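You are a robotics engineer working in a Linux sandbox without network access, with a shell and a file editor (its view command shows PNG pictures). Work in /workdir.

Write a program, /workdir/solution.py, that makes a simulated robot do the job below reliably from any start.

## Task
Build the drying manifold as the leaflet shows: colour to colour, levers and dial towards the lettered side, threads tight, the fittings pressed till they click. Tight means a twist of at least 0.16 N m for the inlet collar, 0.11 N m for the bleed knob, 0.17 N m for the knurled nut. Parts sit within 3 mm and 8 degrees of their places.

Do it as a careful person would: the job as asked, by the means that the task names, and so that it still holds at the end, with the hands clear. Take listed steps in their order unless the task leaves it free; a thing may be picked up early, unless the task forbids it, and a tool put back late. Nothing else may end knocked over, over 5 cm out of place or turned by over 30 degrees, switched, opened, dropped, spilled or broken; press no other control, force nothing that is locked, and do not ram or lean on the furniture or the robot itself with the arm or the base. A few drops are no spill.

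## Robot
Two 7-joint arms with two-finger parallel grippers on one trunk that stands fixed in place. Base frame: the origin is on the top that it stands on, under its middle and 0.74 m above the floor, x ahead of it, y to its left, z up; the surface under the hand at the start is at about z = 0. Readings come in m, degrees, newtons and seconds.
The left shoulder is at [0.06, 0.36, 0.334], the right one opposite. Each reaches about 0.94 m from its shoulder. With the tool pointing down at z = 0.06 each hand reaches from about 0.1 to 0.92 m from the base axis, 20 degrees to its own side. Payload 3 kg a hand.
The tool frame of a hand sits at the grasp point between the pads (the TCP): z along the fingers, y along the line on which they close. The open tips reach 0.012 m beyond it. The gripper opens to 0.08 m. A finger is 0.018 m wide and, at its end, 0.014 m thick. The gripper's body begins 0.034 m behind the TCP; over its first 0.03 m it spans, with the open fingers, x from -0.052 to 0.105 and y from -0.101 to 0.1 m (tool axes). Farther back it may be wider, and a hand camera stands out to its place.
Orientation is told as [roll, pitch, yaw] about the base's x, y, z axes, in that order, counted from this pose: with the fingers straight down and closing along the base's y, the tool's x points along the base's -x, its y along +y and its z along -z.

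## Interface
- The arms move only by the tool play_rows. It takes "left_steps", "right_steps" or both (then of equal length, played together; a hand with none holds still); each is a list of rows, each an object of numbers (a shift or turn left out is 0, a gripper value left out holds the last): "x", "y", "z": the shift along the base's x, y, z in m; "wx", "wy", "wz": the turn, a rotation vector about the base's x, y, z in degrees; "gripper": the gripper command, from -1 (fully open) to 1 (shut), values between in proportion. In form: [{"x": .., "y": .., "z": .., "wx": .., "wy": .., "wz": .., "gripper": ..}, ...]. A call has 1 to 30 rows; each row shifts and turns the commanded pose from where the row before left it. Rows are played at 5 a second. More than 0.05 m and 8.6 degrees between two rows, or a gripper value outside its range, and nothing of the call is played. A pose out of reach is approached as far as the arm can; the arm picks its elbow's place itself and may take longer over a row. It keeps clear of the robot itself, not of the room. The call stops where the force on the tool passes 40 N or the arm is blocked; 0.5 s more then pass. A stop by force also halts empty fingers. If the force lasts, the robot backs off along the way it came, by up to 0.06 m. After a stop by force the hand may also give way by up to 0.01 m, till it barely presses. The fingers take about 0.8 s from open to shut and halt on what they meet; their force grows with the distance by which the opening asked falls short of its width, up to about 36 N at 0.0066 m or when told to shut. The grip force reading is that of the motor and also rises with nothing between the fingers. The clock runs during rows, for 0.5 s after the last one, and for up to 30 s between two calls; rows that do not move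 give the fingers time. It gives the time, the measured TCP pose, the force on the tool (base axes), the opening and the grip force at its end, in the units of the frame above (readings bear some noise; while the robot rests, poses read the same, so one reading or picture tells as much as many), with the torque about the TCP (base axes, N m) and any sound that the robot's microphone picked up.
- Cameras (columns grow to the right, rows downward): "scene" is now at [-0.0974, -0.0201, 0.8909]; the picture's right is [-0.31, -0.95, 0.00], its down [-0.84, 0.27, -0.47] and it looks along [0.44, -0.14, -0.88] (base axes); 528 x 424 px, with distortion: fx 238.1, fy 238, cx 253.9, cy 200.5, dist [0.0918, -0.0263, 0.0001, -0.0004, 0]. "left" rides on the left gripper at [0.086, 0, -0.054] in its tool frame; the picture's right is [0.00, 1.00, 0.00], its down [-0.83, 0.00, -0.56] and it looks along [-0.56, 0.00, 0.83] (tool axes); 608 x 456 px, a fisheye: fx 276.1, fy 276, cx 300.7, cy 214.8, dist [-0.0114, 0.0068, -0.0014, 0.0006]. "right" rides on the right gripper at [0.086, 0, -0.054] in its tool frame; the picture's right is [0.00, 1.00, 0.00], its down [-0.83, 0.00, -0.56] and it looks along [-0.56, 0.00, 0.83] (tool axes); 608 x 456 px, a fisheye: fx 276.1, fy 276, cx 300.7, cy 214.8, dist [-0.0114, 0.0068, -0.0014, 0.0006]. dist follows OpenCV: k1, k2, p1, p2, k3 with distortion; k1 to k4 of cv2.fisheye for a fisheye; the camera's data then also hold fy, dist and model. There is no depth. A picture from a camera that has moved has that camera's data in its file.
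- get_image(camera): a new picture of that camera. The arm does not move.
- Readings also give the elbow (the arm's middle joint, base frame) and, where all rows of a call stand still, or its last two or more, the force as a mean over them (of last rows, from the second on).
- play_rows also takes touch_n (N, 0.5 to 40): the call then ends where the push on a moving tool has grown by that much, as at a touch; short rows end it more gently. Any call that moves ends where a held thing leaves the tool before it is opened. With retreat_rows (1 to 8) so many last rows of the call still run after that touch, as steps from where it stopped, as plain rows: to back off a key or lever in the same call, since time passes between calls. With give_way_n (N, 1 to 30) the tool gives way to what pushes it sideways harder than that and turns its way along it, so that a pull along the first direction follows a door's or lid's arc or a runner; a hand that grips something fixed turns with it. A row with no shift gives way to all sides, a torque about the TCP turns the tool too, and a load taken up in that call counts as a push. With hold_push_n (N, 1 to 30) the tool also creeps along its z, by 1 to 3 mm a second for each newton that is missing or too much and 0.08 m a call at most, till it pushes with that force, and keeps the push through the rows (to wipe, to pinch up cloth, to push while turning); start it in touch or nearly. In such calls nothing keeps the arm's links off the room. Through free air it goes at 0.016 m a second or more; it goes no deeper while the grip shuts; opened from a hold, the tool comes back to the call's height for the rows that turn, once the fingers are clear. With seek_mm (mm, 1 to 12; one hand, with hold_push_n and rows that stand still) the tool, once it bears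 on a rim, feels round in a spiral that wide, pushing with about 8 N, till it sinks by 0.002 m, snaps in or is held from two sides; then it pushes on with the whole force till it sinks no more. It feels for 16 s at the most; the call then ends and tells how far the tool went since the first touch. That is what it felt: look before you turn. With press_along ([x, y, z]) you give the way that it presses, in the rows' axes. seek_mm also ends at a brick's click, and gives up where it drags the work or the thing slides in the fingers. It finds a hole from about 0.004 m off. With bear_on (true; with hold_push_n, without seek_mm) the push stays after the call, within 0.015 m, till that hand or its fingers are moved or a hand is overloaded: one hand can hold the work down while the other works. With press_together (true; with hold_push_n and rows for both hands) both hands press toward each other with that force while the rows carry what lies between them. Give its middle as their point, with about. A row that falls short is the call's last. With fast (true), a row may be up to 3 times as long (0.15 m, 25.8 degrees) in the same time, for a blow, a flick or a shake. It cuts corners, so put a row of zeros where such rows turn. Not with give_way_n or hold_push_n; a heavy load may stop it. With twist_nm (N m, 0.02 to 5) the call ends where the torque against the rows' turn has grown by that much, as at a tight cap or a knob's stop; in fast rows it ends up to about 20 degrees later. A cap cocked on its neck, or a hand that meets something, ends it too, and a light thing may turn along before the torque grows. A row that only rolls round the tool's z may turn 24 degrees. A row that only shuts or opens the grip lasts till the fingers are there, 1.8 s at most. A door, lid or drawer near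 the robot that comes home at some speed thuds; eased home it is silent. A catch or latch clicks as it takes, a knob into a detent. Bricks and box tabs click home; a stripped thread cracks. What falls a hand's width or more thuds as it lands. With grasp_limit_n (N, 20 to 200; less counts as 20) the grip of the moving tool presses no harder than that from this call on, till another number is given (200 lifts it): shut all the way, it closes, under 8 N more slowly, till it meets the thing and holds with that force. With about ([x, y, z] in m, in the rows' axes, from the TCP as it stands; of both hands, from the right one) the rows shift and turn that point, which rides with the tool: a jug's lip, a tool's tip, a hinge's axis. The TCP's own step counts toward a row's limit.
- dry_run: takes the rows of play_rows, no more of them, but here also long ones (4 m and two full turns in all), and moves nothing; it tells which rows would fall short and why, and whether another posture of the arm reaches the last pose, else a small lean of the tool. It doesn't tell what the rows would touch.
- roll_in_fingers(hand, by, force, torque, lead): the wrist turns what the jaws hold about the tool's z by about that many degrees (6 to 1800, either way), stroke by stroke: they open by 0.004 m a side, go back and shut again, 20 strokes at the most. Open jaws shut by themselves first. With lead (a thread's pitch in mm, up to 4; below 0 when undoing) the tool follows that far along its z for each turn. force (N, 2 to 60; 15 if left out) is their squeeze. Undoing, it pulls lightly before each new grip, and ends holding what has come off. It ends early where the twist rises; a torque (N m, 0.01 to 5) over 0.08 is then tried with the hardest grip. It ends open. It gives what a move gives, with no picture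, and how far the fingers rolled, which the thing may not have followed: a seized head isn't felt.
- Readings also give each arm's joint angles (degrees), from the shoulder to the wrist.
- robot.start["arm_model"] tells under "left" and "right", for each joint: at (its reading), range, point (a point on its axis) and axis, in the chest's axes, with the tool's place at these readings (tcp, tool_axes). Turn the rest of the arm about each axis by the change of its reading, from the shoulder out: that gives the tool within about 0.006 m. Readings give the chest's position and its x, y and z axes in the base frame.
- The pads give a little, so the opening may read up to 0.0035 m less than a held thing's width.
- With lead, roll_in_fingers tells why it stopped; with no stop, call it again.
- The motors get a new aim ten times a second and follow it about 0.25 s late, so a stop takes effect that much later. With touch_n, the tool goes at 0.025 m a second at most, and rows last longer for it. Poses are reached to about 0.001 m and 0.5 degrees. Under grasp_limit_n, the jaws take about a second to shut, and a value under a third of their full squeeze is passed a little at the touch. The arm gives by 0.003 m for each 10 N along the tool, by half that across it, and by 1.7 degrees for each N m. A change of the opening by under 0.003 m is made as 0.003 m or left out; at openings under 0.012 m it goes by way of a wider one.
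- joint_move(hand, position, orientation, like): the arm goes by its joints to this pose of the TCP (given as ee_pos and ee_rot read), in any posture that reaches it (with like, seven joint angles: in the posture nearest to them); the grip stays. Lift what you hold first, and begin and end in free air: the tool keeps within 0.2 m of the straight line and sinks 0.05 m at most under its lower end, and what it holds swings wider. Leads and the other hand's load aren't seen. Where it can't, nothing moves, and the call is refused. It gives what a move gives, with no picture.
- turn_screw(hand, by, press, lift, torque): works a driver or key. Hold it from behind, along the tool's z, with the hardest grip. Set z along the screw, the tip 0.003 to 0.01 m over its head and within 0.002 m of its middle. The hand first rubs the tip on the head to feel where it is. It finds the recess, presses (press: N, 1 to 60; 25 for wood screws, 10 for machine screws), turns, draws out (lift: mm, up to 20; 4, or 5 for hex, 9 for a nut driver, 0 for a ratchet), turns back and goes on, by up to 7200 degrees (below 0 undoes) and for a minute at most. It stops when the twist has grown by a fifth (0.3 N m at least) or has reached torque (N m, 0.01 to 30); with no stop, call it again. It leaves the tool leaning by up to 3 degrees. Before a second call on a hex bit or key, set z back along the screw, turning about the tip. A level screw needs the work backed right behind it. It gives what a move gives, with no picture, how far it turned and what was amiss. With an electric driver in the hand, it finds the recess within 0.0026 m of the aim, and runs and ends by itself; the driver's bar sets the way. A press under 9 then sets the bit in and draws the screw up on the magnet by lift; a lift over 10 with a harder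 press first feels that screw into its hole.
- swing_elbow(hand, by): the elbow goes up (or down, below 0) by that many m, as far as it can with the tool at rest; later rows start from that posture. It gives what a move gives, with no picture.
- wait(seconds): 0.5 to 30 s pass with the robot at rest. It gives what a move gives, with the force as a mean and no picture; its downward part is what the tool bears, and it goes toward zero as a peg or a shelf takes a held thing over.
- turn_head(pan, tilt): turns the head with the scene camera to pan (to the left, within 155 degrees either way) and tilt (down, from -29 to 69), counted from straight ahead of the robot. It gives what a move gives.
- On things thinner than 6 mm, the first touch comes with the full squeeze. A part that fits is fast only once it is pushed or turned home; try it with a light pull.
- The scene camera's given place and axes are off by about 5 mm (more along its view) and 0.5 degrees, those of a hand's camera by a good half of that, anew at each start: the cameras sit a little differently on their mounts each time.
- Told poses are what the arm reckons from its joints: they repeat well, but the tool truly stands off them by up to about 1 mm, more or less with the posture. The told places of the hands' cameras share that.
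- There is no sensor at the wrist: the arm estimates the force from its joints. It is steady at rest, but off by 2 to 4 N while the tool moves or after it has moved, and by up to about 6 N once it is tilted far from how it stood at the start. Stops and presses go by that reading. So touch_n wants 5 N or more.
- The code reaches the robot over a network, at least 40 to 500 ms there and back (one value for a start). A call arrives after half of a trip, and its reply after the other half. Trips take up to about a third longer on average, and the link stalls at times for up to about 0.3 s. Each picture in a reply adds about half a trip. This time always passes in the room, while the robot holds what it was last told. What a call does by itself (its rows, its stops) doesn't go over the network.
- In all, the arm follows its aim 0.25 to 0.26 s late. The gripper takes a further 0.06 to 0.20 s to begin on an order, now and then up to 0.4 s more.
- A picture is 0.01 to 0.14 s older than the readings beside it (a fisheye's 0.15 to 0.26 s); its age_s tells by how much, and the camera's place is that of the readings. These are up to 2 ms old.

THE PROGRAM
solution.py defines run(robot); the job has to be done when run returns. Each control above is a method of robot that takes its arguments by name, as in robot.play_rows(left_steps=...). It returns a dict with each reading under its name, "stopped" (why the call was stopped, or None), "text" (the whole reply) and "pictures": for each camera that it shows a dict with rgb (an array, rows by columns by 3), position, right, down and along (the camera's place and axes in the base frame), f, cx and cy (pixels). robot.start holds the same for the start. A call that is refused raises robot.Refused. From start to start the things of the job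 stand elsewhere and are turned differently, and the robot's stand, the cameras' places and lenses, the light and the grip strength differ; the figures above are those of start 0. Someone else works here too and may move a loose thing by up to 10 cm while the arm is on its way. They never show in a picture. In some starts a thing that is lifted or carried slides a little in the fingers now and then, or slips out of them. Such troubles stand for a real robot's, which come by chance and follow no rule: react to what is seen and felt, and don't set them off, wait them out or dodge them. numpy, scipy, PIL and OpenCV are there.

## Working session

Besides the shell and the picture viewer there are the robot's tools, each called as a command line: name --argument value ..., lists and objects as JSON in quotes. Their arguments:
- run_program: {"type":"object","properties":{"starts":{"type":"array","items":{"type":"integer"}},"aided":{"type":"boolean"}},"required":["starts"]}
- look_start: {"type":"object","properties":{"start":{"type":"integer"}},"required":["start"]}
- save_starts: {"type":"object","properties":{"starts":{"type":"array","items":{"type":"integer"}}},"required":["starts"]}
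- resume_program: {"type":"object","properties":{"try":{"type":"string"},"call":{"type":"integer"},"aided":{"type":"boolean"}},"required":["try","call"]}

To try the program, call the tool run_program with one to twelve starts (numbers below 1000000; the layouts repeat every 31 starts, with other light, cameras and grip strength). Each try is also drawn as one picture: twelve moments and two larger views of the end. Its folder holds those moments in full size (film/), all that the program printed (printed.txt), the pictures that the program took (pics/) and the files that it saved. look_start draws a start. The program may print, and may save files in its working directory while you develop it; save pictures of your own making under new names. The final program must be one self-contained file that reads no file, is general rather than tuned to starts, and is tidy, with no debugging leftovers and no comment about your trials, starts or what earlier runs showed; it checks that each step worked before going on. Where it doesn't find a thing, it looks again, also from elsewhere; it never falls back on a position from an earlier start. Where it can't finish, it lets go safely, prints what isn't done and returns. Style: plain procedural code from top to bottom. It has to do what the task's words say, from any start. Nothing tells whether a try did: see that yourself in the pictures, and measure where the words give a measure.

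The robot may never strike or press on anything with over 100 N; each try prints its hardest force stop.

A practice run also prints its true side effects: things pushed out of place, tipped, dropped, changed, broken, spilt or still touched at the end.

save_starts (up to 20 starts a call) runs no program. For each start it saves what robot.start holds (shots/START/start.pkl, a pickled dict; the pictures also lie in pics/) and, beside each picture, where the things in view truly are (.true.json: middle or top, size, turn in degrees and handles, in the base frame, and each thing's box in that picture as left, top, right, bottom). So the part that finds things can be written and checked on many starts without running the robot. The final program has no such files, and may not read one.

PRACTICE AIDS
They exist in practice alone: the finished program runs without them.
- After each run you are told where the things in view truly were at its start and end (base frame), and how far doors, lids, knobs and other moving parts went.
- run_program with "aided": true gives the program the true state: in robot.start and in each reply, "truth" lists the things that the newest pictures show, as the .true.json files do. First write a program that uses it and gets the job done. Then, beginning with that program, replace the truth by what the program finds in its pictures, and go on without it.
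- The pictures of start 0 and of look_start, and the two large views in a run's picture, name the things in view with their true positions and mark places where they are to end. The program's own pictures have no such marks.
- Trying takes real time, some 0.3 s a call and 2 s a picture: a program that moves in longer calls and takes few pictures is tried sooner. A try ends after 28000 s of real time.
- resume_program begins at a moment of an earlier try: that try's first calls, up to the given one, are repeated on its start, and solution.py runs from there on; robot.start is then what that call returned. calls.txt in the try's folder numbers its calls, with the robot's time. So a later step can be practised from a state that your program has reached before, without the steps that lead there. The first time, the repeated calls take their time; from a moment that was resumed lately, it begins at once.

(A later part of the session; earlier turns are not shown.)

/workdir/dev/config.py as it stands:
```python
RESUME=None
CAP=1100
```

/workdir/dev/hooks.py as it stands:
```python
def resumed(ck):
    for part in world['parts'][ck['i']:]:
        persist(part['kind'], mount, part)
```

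```bash
cd /workdir; cat dev/parts/70_work.py; cat dev/exp1.py dev/exp_body.py dev/main.py
```

```text
# ---------------------------------------------------------------- handling

def gripping(hand, across):
    return -4 * MM < width(hand) - across < 2 * MM


def carry(hand, goal, onward=()):
    travel(hand, goal, None, onward)
    require(gripping(hand, held_by(hand)['width']), 'it left the fingers')


def take(hand, part, grip):
    """Shuts the fingers on a resting part, after a last look from just above it."""
    shape, pose = SHAPES[part['kind']], part['pose']
    goal = pose @ grip['pose']
    again = any(apart(goal, earlier)[0] < 0.02 for _, earlier in part['tried'])
    part['tried'].append((hand, goal))
    park(OTHER[hand])
    travel(hand, backed(goal, 0.05), grip['opening'], [goal])
    views, screens = [photograph(hand)], near(surroundings(part), centre(part), 0.12)
    seen = refine(shape, pose, views, screens, (2 * MM, 2 * MM, 1e-6, 1e-3, 1e-3, 3), (5, 3, 2))
    if likeness(shape, seen, views, screens)[0] > 0.2:
        pose, goal = seen, seen @ grip['pose']
    else:
        require(again, 'it is no longer there')
    feel(hand, backed(goal, 0.035))
    require(feel(hand, goal), 'the fingers met something')
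    move(hand, [goal], touch_n=6)
    jaws(hand, 0)
    if not gripping(hand, grip['width']):
        world['misses'] += [centre(part)] * (width(hand) < 2 * MM)
        jaws(hand, grip['opening'])
        raise Setback('the fingers did not close on it')
    hold = inverse(tool(hand)) @ pose
    hold[1, 3] = inverse(grip['pose'])[1, 3]
    part.update(hand=hand, hold=hold, width=grip['width'], last=centre(part), rested=pose, pose=None)


def pick(hand, part, grip):
    take(hand, part, grip)
    move(hand, [raised(tool(hand), 0.04)])
    require(gripping(hand, grip['width']), 'it left the fingers')


def release(part):
    """Opens the fingers a little and draws the hand back."""
    hand = part['hand']
    pose = tool(hand) @ part['hold']
    jaws(hand, min(part['width'] + 9 * MM, 0.08))
    part.update(hand=None, pose=pose)
    move(hand, [backed(tool(hand), 0.05)])


def put_down(part):
    hand = part['hand']
    pose = laydown(hand, part, part['hold'], shift(-part['rested'][:3, 3]) @ part['rested'])
    require(pose is not None, 'no place to put it down')
    goal = pose @ inverse(part['hold'])
    carry(hand, raised(goal, 0.04), [goal])
    feel(hand, raised(goal, 5 * MM))
    move(hand, [raised(goal, -MM)], touch_n=5)
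    release(part)


def push(part, hand, start, step):
    """Pushes a part that no grip reaches towards the open, with the side of the shut fingers."""
    part['tried'].append((hand, start))
    park(OTHER[hand])
    travel(hand, backed(start, 0.05), 0, [start, shift(step) @ start])
    feel(hand, backed(start, 0.03))
    require(feel(hand, start), 'the fingers met something')
    feel(hand, shift(step) @ start, 7)
    part['pose'] = shift(0.8 * (tool(hand) - start)[:3, 3]) @ part['pose']
    eased = shift(-0.1 * step) @ tool(hand)
    move(hand, [eased, backed(eased, 0.05)])


def free(part):
    """Moves a part into the open; if no hand gets at it, moves a neighbour away or pushes the part out."""
    first, stroke = way_out(part)
    if stroke:
        push(part, *stroke)
        return
    if first is not part:
        locate(first)
    taking = any_taking(first, surroundings(first))
    require(taking, 'no hand can get at it')
    pick(taking[0], first, taking[1])
    put_down(first)


def regard(part, views, give):
    """Corrects the pose of a part in the fingers, which can slide and turn only between their faces."""
    at = tool(part['hand'])
    pose = at @ part['hold']
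    hands = [each for hand in HANDS for each in placed(hand_shape(width(hand)), tool(hand))[:2]]
    axes = frame(pose[:3, 3], pose[:3, 2], cross(at[:3, 1], pose[:3, 2]))
    pose = refine(SHAPES[part['kind']], pose, views, hands, give, (8, 6, 4, 3, 2), axes)
    part['hold'] = inverse(at) @ pose
    return likeness(SHAPES[part['kind']], pose, views, hands)[0]


def hand_over(part):
    """Passes a part that is held by its foot to the other hand, which takes it by its top."""
    giver, taker = part['hand'], OTHER[part['hand']]
    found = meeting(giver, part, part['hold'])
    require(found, 'the hands cannot meet')
    give, grip = found
    carry(giver, give, [backed(give, 0.06)])
    meet = give @ part['hold'] @ grip['pose']
    travel(taker, backed(meet, 0.12), grip['width'] + 0.012, [meet])
    require(move(taker, [backed(meet, 0.05)]), 'the hands cannot meet')
    regard(part, [photograph(taker), photograph(giver)], (3 * MM, MM, 3 * MM, 1, 6, 10))
    pose = tool(giver) @ part['hold']
    move(taker, [backed(pose @ grip['pose'], 0.03)])
    require(feel(taker, pose @ grip['pose'], 8), 'the hands cannot meet')
    move(taker, [pose @ grip['pose']], touch_n=8)
    hold = inverse(tool(taker)) @ pose
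    jaws(taker, 0)
    if not gripping(taker, grip['width']):
        jaws(taker, grip['width'] + 0.012)
        move(taker, [backed(meet, 0.12)])
        raise Setback('the other hand did not close on it')
    jaws(giver, part['width'] + 0.012)
    hold[1, 3] = 0
    part.update(hand=taker, hold=hold, width=grip['width'], rested=np.eye(4))
    move(giver, [backed(tool(giver), 0.06)])
    park(giver)


def fetch(part):
    """Gets a part into a hand, held by its top."""
    for _ in range(6):
        locate(part)
        chosen = plan(part)
        if chosen:
            pick(chosen[0], part, chosen[1])
            if not straight(chosen[1]):
                hand_over(part)
            return
        free(part)
    raise Setback('no hand can get at it')


def prepare(part):
    """Moves a part into the open now if it would be hard to take in its turn."""
    for _ in range(5):
        if part['pose'] is not None and part['score'] > SURE and in_its_turn(part, part['pose'], easy_to_take):
            return
        locate(part)
        if in_its_turn(part, part['pose'], easy_to_take):
            return
        free(part)


# ---------------------------------------------------------------- mounting

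# How far above its seat (mm) each part meets the rim, and how far where it rests once it has gone in.
ENTRIES = {'filter': (24, 0), 'collar': (26, 6), 'eye': (21, 0), 'nut': (17, 8), 'knob': (12, 9)}
PUSH_FIT = (13, 5)
# For each thread: the turn (degrees) that it takes, half a stroke, the fingertips' level (mm) and the twist (N m) to end with.
THREADS = {'collar': (1080, 60, 42, 0.25), 'nut': (1700, 33, 11, 0.22), 'knob': (2250, 60, 15, 0.2)}


def rise(part):
    """How far the held part's foot is above its seat."""
    return (tool(part['hand']) @ part['hold'])[2, 3] - seat_of(part)[2, 3]


def bear_down(hand, force):
    """Presses along the tool till it sinks no more."""
    for _ in range(4):
        before = tool(hand)[2, 3]
        play(hand, still(5), hold_push_n=force)
        if before - tool(hand)[2, 3] < 3 * MM:
            return


def seated_parts(*but):
    return [each for part in world['parts'] if part['seater'] and part['pose'] is not None
            and not any(part is other for other in but) for each in body(part)]


def enter(part):
    """Lowers the held part into its place, feeling for it where it lands on the rim."""
    hand, kind = part['hand'], part['kind']
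    rim, rest = np.array(ENTRIES.get(kind, PUSH_FIT)) * MM
    spin = seating(hand, part, part['hold'])
    require(spin is not None, 'its seat is out of reach')
    for reach in (4, 6, 8):
        part['hold'] = squared(kind, part['hold'])
        goal = seat_of(part) @ turn(UP, spin) @ inverse(part['hold'])
        carry(hand, raised(goal, 0.105 - seat_of(part)[2, 3]), [goal])
        views = [photograph(hand)]
        sight_block(views, seated_parts() + placed(SHAPES[kind], tool(hand) @ part['hold']))
        regard(part, views, (0.3 * MM, 0.1 * MM, 0.5 * MM, 0.1, 0.5, 10))
        part['hold'] = squared(kind, part['hold'])
        goal = seat_of(part) @ turn(UP, spin) @ inverse(part['hold'])
        feel(hand, raised(goal, rim + 5 * MM))
        move(hand, [raised(goal, -2 * MM)], touch_n=6)
        bear_down(hand, 7)
        if rise(part) > (rim + rest) / 2:
            play(hand, still(10), hold_push_n=8, seek_mm=reach)
        require(gripping(hand, part['width']), 'it left the fingers')
        if rise(part) < (rim + rest) / 2:
            part['seater'] = hand
            return
    raise Setback('it did not go in')


def rolling(angle, step):
    count = int(abs(angle) / step) + 1
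    return [{'wz': float(angle / count)} for _ in range(count)]


def screw(part):
    """Turns a threaded part in strokes that clear its neighbours and tells whether it got tight.

    Where the twist rises, it has to do so twice more in slow strokes."""
    hand, wide = part['hand'], part['width'] + 8 * MM
    turns, half, level, twist = THREADS[part['kind']]
    axis = np.r_[(tool(hand) @ part['hold'])[:2, 3], seat_of(part)[2, 3] + (level + 12) * MM]
    middle = frame(axis, -UP, tool(hand)[:3, 0])
    jaws(hand, wide)
    require(move(hand, [middle], touch_n=8), 'the fingers met something')
    part['hold'] = inverse(tool(hand)) @ frame(axis - UP * (level + 12) * MM, UP, (tool(hand) @ part['hold'])[:3, 0])
    rises, last = 0, part['rolled'] + 1.4 * turns
    while rises < 3 and part['rolled'] < last:
        start, step = (12, 2) if rises or part['rolled'] > 1.2 * turns else (half, 23)
        back = (rows_along(tool(hand), [spun(middle, turn(UP, start))]) if rises
                else rolling(start - gap(middle, tool(hand))[1][2], 23))
        play(hand, [{'gripper': 1 - wide / 0.04}] + back + [{'gripper': 1.0}])
        require(gripping(hand, part['width']) and apart(tool(hand), middle)[0] < 4 * MM, 'the fingers did not close on it')
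        rises = rises + 1 if 'torque' in str(play(hand, rolling(-2 * start, step), twist_nm=twist)['stopped']) else 0
        part['rolled'] += max(start - gap(middle, tool(hand))[1][2], 5)
    return rises == 3 and part['rolled'] > 0.75 * turns


def press(part):
    """Presses a fitting home and tells whether it got there."""
    for force in (28, 30, 30):
        if state['clicks'] == part['clicks']:
            play(part['hand'], still(10), hold_push_n=force)
    return state['clicks'] > part['clicks']


def inspect(hand, part):
    """Fits the height and the turn of a part in its seat to a view from just above it."""
    shape, views = SHAPES[part['kind']], [photograph(hand)]
    sight_block(views, seated_parts())
    screens = near(surroundings(part), seat_of(part)[:3, 3], 0.12)
    pose = frame(seat_of(part)[:3, 3], UP, part['pose'][:3, 0])
    levels = np.arange(0, 0.013, MM)[:, None] * UP
    pose = shift(levels[likeness(shape, pose, views, screens, levels).argmax()]) @ pose
    part['pose'] = refine(shape, pose, views, screens, (0.3 * MM, 0.3 * MM, 2 * MM, 0.01, 0.01, 8), (4, 3, 2))
    return likeness(shape, part['pose'], views, screens)[0]


def mount(part):
    kind = part['kind']
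    if part['seater']:
        grip = grip_at(kind, 'top', frame(0 * UP, -UP, inverse(part['hold'])[:3, 0]))
        take(part['seater'], part, dict(grip, opening=grip['width'] + 9 * MM))
    else:
        fetch(part)
        part['clicks'] = state['clicks']
        enter(part)
    home = screw(part) if kind in THREADS else kind in ENTRIES or press(part)
    release(part)
    inspect(part['seater'], part)
    require(home, 'it is not home')
    part.update(pose=frame(seat_of(part)[:3, 3], UP, part['pose'][:3, 0]), mounted=True)


def recover():
    """Lets go of what a hand still holds, where that is safe, and takes the hands away."""
    for hand in HANDS:
        part = held_by(hand)
        if part and part['seater']:
            release(part)
        elif part and not gripping(hand, part['width']):
            part.update(hand=None, last=tool(hand)[:3, 3] * (1, 1, 0) + UP * 0.02)
    for hand in sorted(HANDS, key=lambda hand: held_by(hand) is not None):
        if held_by(hand):
            put_down(held_by(hand))
        else:
            move(hand, [backed(tool(hand), 0.03)])
        park(hand)


def persist(name, action, *arguments):
    """Tries a step till it works, a few times at most, and tells whether it did."""
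    for attempt in range(7):
        try:
            if attempt > 0:
                recover()
            if attempt == 4:
                survey()
            action(*arguments)
            return True
        except Exception as trouble:
            print(f'{name}: {trouble}')
    return False


def kit():
    """The parts in the leaflet's order, each with its seat in the block's frame; x points to the lettered side."""
    steps = [('filter', BACK_ROW, BORE, -16), ('collar', BACK_ROW, BORE, 0), ('eye', BACK_ROW, np.mean(STUDS), 0)]
    steps += [('nut', BACK_ROW, y, 4) for y in STUDS]
    steps += [('knob', BACK_ROW, KNOB_HOLE, -12), ('gauge', BACK_ROW, GAUGE_HOLE, -13)]
    steps += [('stopper', PORT_ROW, y, -13) for colour, y in PORTS if colour == 'black']
    steps += [(f'{colour} {name}', PORT_ROW, y, z) for name, z in (('valve', -13), ('tail', 22))
              for colour, y in PORTS if colour != 'black']
    return [dict(kind=kind, seat=shift(np.array(place) * MM) @ turn(UP, 180), pose=None, last=None, hand=None,
                 seater=None, mounted=False, tried=[], rolled=0) for kind, *place in steps]


def run(robot):
    state.update(robot=robot, reading=robot.start, clicks=0)
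    read_arms(robot.start)
    world.update(parts=kit(), cloths=[], misses=[])
    if persist('survey', survey):
        for part in world['parts']:
            if not persist(part['kind'], prepare, part):
                persist('letting go', recover)
        for part in world['parts']:
            persist(part['kind'], mount, part)
    persist('letting go', recover)
    missing = [part['kind'] for part in world['parts'] if not part['mounted']]
    print('Not done: ' + ', '.join(missing) if missing else 'The manifold is built.')
exec(open('/workdir/dev/main.py').read().split("_run = run")[0])
def which(start):
    for k in range(31):
        s = pickle.load(open(f'/workdir/shots/{k}/start.pkl', 'rb'))
        if np.allclose(s['left_ee_pos'], start['left_ee_pos'], atol=3e-4) and np.allclose(s['right_ee_pos'], start['right_ee_pos'], atol=3e-4): return k
def from_cache(k):
    c = pickle.load(open(f'/workdir/dev/cache/{k}.pkl', 'rb')); cameras.update(c['cameras'])
    w = pickle.load(open(f'/workdir/dev/cache/w{k}.pkl', 'rb')); world.update(w); world['parts'] = kit(); world['misses'] = []
    for p, o in zip(world['parts'], w['parts']): p['pose'] = o['pose']; p['score'] = o.get('score', 0.6)
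def run(robot):
    robot = Proxy(robot); k = which(robot.start); log('layout', k)
    state.update(robot=robot, reading=robot.start, clicks=0); read_arms(robot.start); world['parts'] = kit()
    try:
        for hand in HANDS:
            move(hand, [raised(tool(hand), max(0, 0.33 - tool(hand)[2, 3]))]); park(hand)
        from_cache(k)
        exec(open('/workdir/dev/exp_body.py').read(), globals(), dict(k=k, P=world['parts'], robot=robot))
    finally:
        log(f"cpu {time.process_time():.0f}")
        log(f"== end call {D['n']} t {state['reading']['t']:.0f} real {time.time() - T0:.0f}")
def body_(k, P, robot):
    i = {3: 9, 8: 11, 11: 11, 12: 9, 9: 9, 4: 11, 0: 14, 2: 14, 5: 14, 1: 14, 14: 7, 10: 6}[k]; p = P[i]
    rng = np.random.default_rng(k); out = []
    if k == 14: p = min((P[7], P[8]), key=lambda q: centre(q)[0])
    persist('a', locate, p)
    def bring():
        locate(p); free(p); locate(p)
    for _ in range(4):
        persist('b', bring)
        if length(centre(p)[:2] - (0.26, 0)) < 0.13 and not neighbours(p, 0.045): break
    home = centre(p); hand = min(HANDS, key=lambda h: strain(h, home)); park(OTHER[hand]); shape = SHAPES[p['kind']]
    while time.time() - T0 < CAP - 40:
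      try:
        if length(centre(p) - home) > 0.05 or upright(p): bring(); home = centre(p); park(OTHER[hand]); continue
        solid = near(surroundings(p), centre(p), 0.25) + TABLE
        grips = [g for g in pinches(p) if abs((p['pose'] @ g['pose'])[2, 2]) > 0.99]; rng.shuffle(grips)
        mid = shape[0]['corners'].mean(axis=0)
        for g in grips:
            off = (inverse(g['pose']) @ np.r_[mid, 1])[0]
            if abs(off) > 0.017 or rng.random() < abs(off) / 0.024: continue
            g = fitted(g, p, solid)
            if g and apart(tool(hand), p['pose'] @ g['pose'])[1] < 100 and route(hand, backed(p['pose'] @ g['pose'], 0.05), [p['pose'] @ g['pose']]): break
        else:
            park(hand); bring(); continue
        goal = p['pose'] @ g['pose']; pose0 = p['pose']
        if apart(tool(hand), goal)[0] > 0.12: travel(hand, backed(goal, 0.05), g['opening'])
        else: move(hand, [backed(goal, 0.05)], g['opening'])
        move(hand, [backed(goal, 0.025)]); feel(hand, goal); t0 = tool(hand)
        jaws(hand, 0); w = [width(hand)]; f = state['reading'][hand + '_ft_force']
        play(hand, [{'z': 0.002}] * 3 + still(2)); w.append(width(hand))
        play(hand, still(5)); w.append(width(hand))
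        if w[-1] > 0.003:
            play(hand, [{'z': 0.01}, {'x': 0.02}, {'x': -0.04, 'wz': 8}, {'x': 0.02, 'y': 0.03, 'wz': -8}, {'y': -0.03}] + still(10)); w.append(width(hand))
        step = (home - centre(p)) * (1, 1, 0) if w[-1] > 0.003 else 0 * UP
        move(hand, [shift(step) @ raised(goal, 0.008), shift(step) @ raised(goal, 0.001)])
        play(hand, [{'gripper': 1 - min(max(w[-1] + 0.012, 0.03), 0.08) / 0.04}, {'z': 0.03}, {'z': 0.03, 'gripper': -1}] + still(2))
        view = photograph(hand); n = NAMES.get(p['kind'], p['kind'].replace('tail', 'hose tail'))
        ts = [t for t in D['truth'] if t['name'] == n]
        spot = min((np.array(t['centre']) for t in ts), key=lambda c: length(c - centre(p))) if ts else centre(p) + step
        score, pose = best_at(p['kind'], spot, [view], near(surroundings(p), spot, 0.09))
        out.append(dict(kind=p['kind'], grip=g, pose=pose0, tool=t0, w=w, f=f, after=pose, step=step, score=score, spot=spot)); pickle.dump(out, open('pinch.pkl', 'wb'))
        log(f"pinch a{angle_between(g['pose'][:3, 0], UP):.0f} off{off * 1000:.0f} w{g['width'] * 1000:.0f}", np.array(w) * 1000, f"{score:.2f}", (spot - centre(p) - step) * 1000)
        if score > 0.4: p['pose'] = pose
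        else: p.update(pose=resting(shape, shift(-pose0[:3, 3]) @ pose0, spot * (1, 1, 0) + UP * 0.009)); locate(p); park(OTHER[hand])
      except Setback as e:
        log('!!', e); persist('r', recover); persist('l', locate, p); park(OTHER[hand])
body_(k, P, robot)


# ======== development wrapper
import pickle, time, os, sys
exec(open('/workdir/dev/config.py').read())
np.set_printoptions(suppress=True, linewidth=200, precision=1)
LOG = open('log.txt', 'w', buffering=1); T0 = time.time(); D = dict(n=0, pics=0, truth=[], part=None)
NAMES = {'filter': 'pleated filter', 'collar': 'inlet collar', 'eye': 'hanging eye', 'nut': 'knurled nut', 'knob': 'bleed knob', 'gauge': 'pressure gauge', 'stopper': 'blanking stopper'}
def log(*a): print(*a, file=LOG)
_print = print
def print(*a, **k):
    _print(*a, **k)
    if 'file' not in k:
        log('!!', *a)
        e = sys.exc_info()[1]
        if e is not None and not isinstance(e, Setback):
            import traceback; log(traceback.format_exc())
class Proxy:
    def __init__(s, r): s.r = r; s.start = r.start; s.Refused = r.Refused
    def __getattr__(s, name):
        def call(**k):
            if time.time() - T0 > CAP: log('CAP'); raise SystemExit
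            r = getattr(s.r, name)(**k); D['n'] += 1
            if name == 'get_image': D['truth'] = r.get('truth', []); D['pics'] += 1
            special = {a: b for a, b in k.items() if a not in ('left_steps', 'right_steps', 'touch_n', 'camera')}
            if name == 'dry_run':
                if 'every row is in reach' not in r: log('   dry_run:', r['text'][:150].replace('\n', ' '))
            elif r.get('stopped') or special or r.get('heard'):
                h = k.get('hand') or ('left' if 'left_steps' in k else 'right')
                extra = {a: b for a, b in r.items() if not a.startswith(('left_', 'right_', 'chest', 'head')) and a not in ('t', 'text', 'pictures', 'truth', 'stops so far') and 'joints allow' not in a and not a.startswith('row ') and b is not None}
                log(f"   #{D['n']} {name} {h[0]} {special or ''} {extra} p{np.array(r[h + '_ee_pos']) * 1000} f{r[h + '_ft_force']} m{r[h + '_moment'][2]} w{r[h + '_width'] * 1000:.1f}")
            return r
        return call
def versus(part):
    n = NAMES.get(part['kind'], part['kind'].replace('tail', 'hose tail'))
    pose = tool(part['hand']) @ part['hold'] if part['hand'] else part['pose']
    ts = [t for t in D['truth'] if t['name'] == n]
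    if pose is None: return f'nopose true {[t["centre"] for t in ts]}'
    c = apply(pose, middle_of(SHAPES[part['kind']])); out = f"at {c * 1000} tilt {angle_between(pose[:3, 2], UP):.0f}"
    if not ts: return out
    t = min(ts, key=lambda t: length(c - t['centre']))
    out += f" err {(c - t['centre']) * 1000} true tilt {t['tilt']}"
    if family(part['kind']) in FLATS and t['tilt'] < 20: out += f" yaw {heading(pose[:3, 0]):.0f} true {(t['yaw'] + 90) % 360 - 180}"
    return out
def wrap(name, before=None, after=None):
    f = globals()[name]
    def g(*a, **k):
        if before: before(*a)
        r = f(*a, **k)
        if after: after(r, *a)
        return r
    globals()[name] = g
def checkpoint(tag, part):
    i = [p is part for p in world['parts']].index(True)
    log(f"== {tag} {i} {part['kind']} call {D['n']} t {state['reading']['t']:.0f} real {time.time() - T0:.0f}")
    pickle.dump(dict(world=world, cameras=cameras, arms=arms, n=D['n'], i=i, tag=tag), open(f"ck_{D['n']}.pkl", 'wb'))
def dump(tag, part, views, **more):
    keep = ('rgb', 'told', 'pose', 'hand', 'camera', 'model', 'dist', 'f', 'fy', 'cx', 'cy')
    pickle.dump(dict(views=[{k: v[k] for k in keep} for v in views], world=world, cameras=cameras, i=[p is part for p in world['parts']].index(True),
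                     reading={k: v for k, v in state['reading'].items() if k not in ('pictures', 'truth')}, truth=D['truth'], **more), open(f"{tag}_{D['pics']:03d}.pkl", 'wb'))
wrap('photograph', None, lambda r, c: D.update(view=r))
wrap('mount', lambda p: checkpoint('mount', p))
wrap('survey', None, lambda r: log('survey', [f"{p['kind']} {p.get('score', 0):.2f}" for p in world['parts'] if p.get('score', 0) < 0.55], f"t {state['reading']['t']:.0f} real {time.time() - T0:.0f}"))
wrap('free', lambda p: checkpoint('free', p))
wrap('confirm', lambda p, v, e: dump('confirm', p, v), lambda r, p, v, e: log(f" confirm {p['kind']} pic{D['pics']} n{len(v)} {p.get('score', 0):.2f}", versus(p)))
wrap('take', lambda h, p, g: log(f" take {p['kind']} {h} {g['end']} w{g['width'] * 1000:.0f} o{g['opening'] * 1000:.0f} cost {g.get('cost', 0):.1f} lean {angle_between((p['pose'] @ g['pose'])[:3, 2], -UP):.0f}"),
     lambda r, h, p, g: log(f"  taken pic{D['pics']} w{width(h) * 1000:.1f}"))
wrap('push', lambda p, h, s, st: log(f" push {p['kind']} {h} {s[:3, 3] * 1000} step {st * 1000} lean {angle_between(s[:3, 2], -UP):.0f}"))
wrap('regard', lambda p, v, g: (dump('regard', p, v), log('  regard before', versus(p))), lambda r, p, v, g: log(f"  regard after pic{D['pics']} {r:.2f}", versus(p)))
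wrap('hand_over', None, lambda r, p: log(f"  handed w{width(p['hand']) * 1000:.1f}"))
wrap('enter', None, lambda r, p: log(f"  entered rise {rise(p) * 1000:.1f}"))
wrap('screw', None, lambda r, p: log(f"  screwed {r} rolled {p['rolled']:.0f}"))
wrap('release', lambda p: log(f"  release rise {rise(p) * 1000:.1f}"))
wrap('inspect', None, lambda r, h, p: (dump('inspect', p, [D['view']]), log(f"  inspect pic{D['pics']} {r:.2f} rise {(p['pose'] - seat_of(p))[2, 3] * 1000:.1f}", versus(p))))
wrap('sight_block', None, lambda r, v, s: log('  block', world['block'][:2, 3] * 1000, f"{heading(world['block'][:3, 0]):.1f}", [(t['centre'], t['yaw']) for t in D['truth'] if t['name'] == 'manifold block']))
exec(open('/workdir/dev/hooks.py').read())
_run = run
def run(robot):
    robot = Proxy(robot)
    try:
        if RESUME:
            state['clicks'] = 0; ck = pickle.load(open(RESUME, 'rb')); world.update(ck['world']); cameras.update(ck['cameras']); arms.update(ck['arms'])
            state.update(robot=robot, reading=robot.wait(seconds=0.5)); D['n'] = ck['n'] + 1
            resumed(ck)
        else:
            _run(robot)
    finally:
        log(f"cpu {time.process_time():.0f}")
        log(f"== end call {D['n']} t {state['reading']['t']:.0f} real {time.time() - T0:.0f}")
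```

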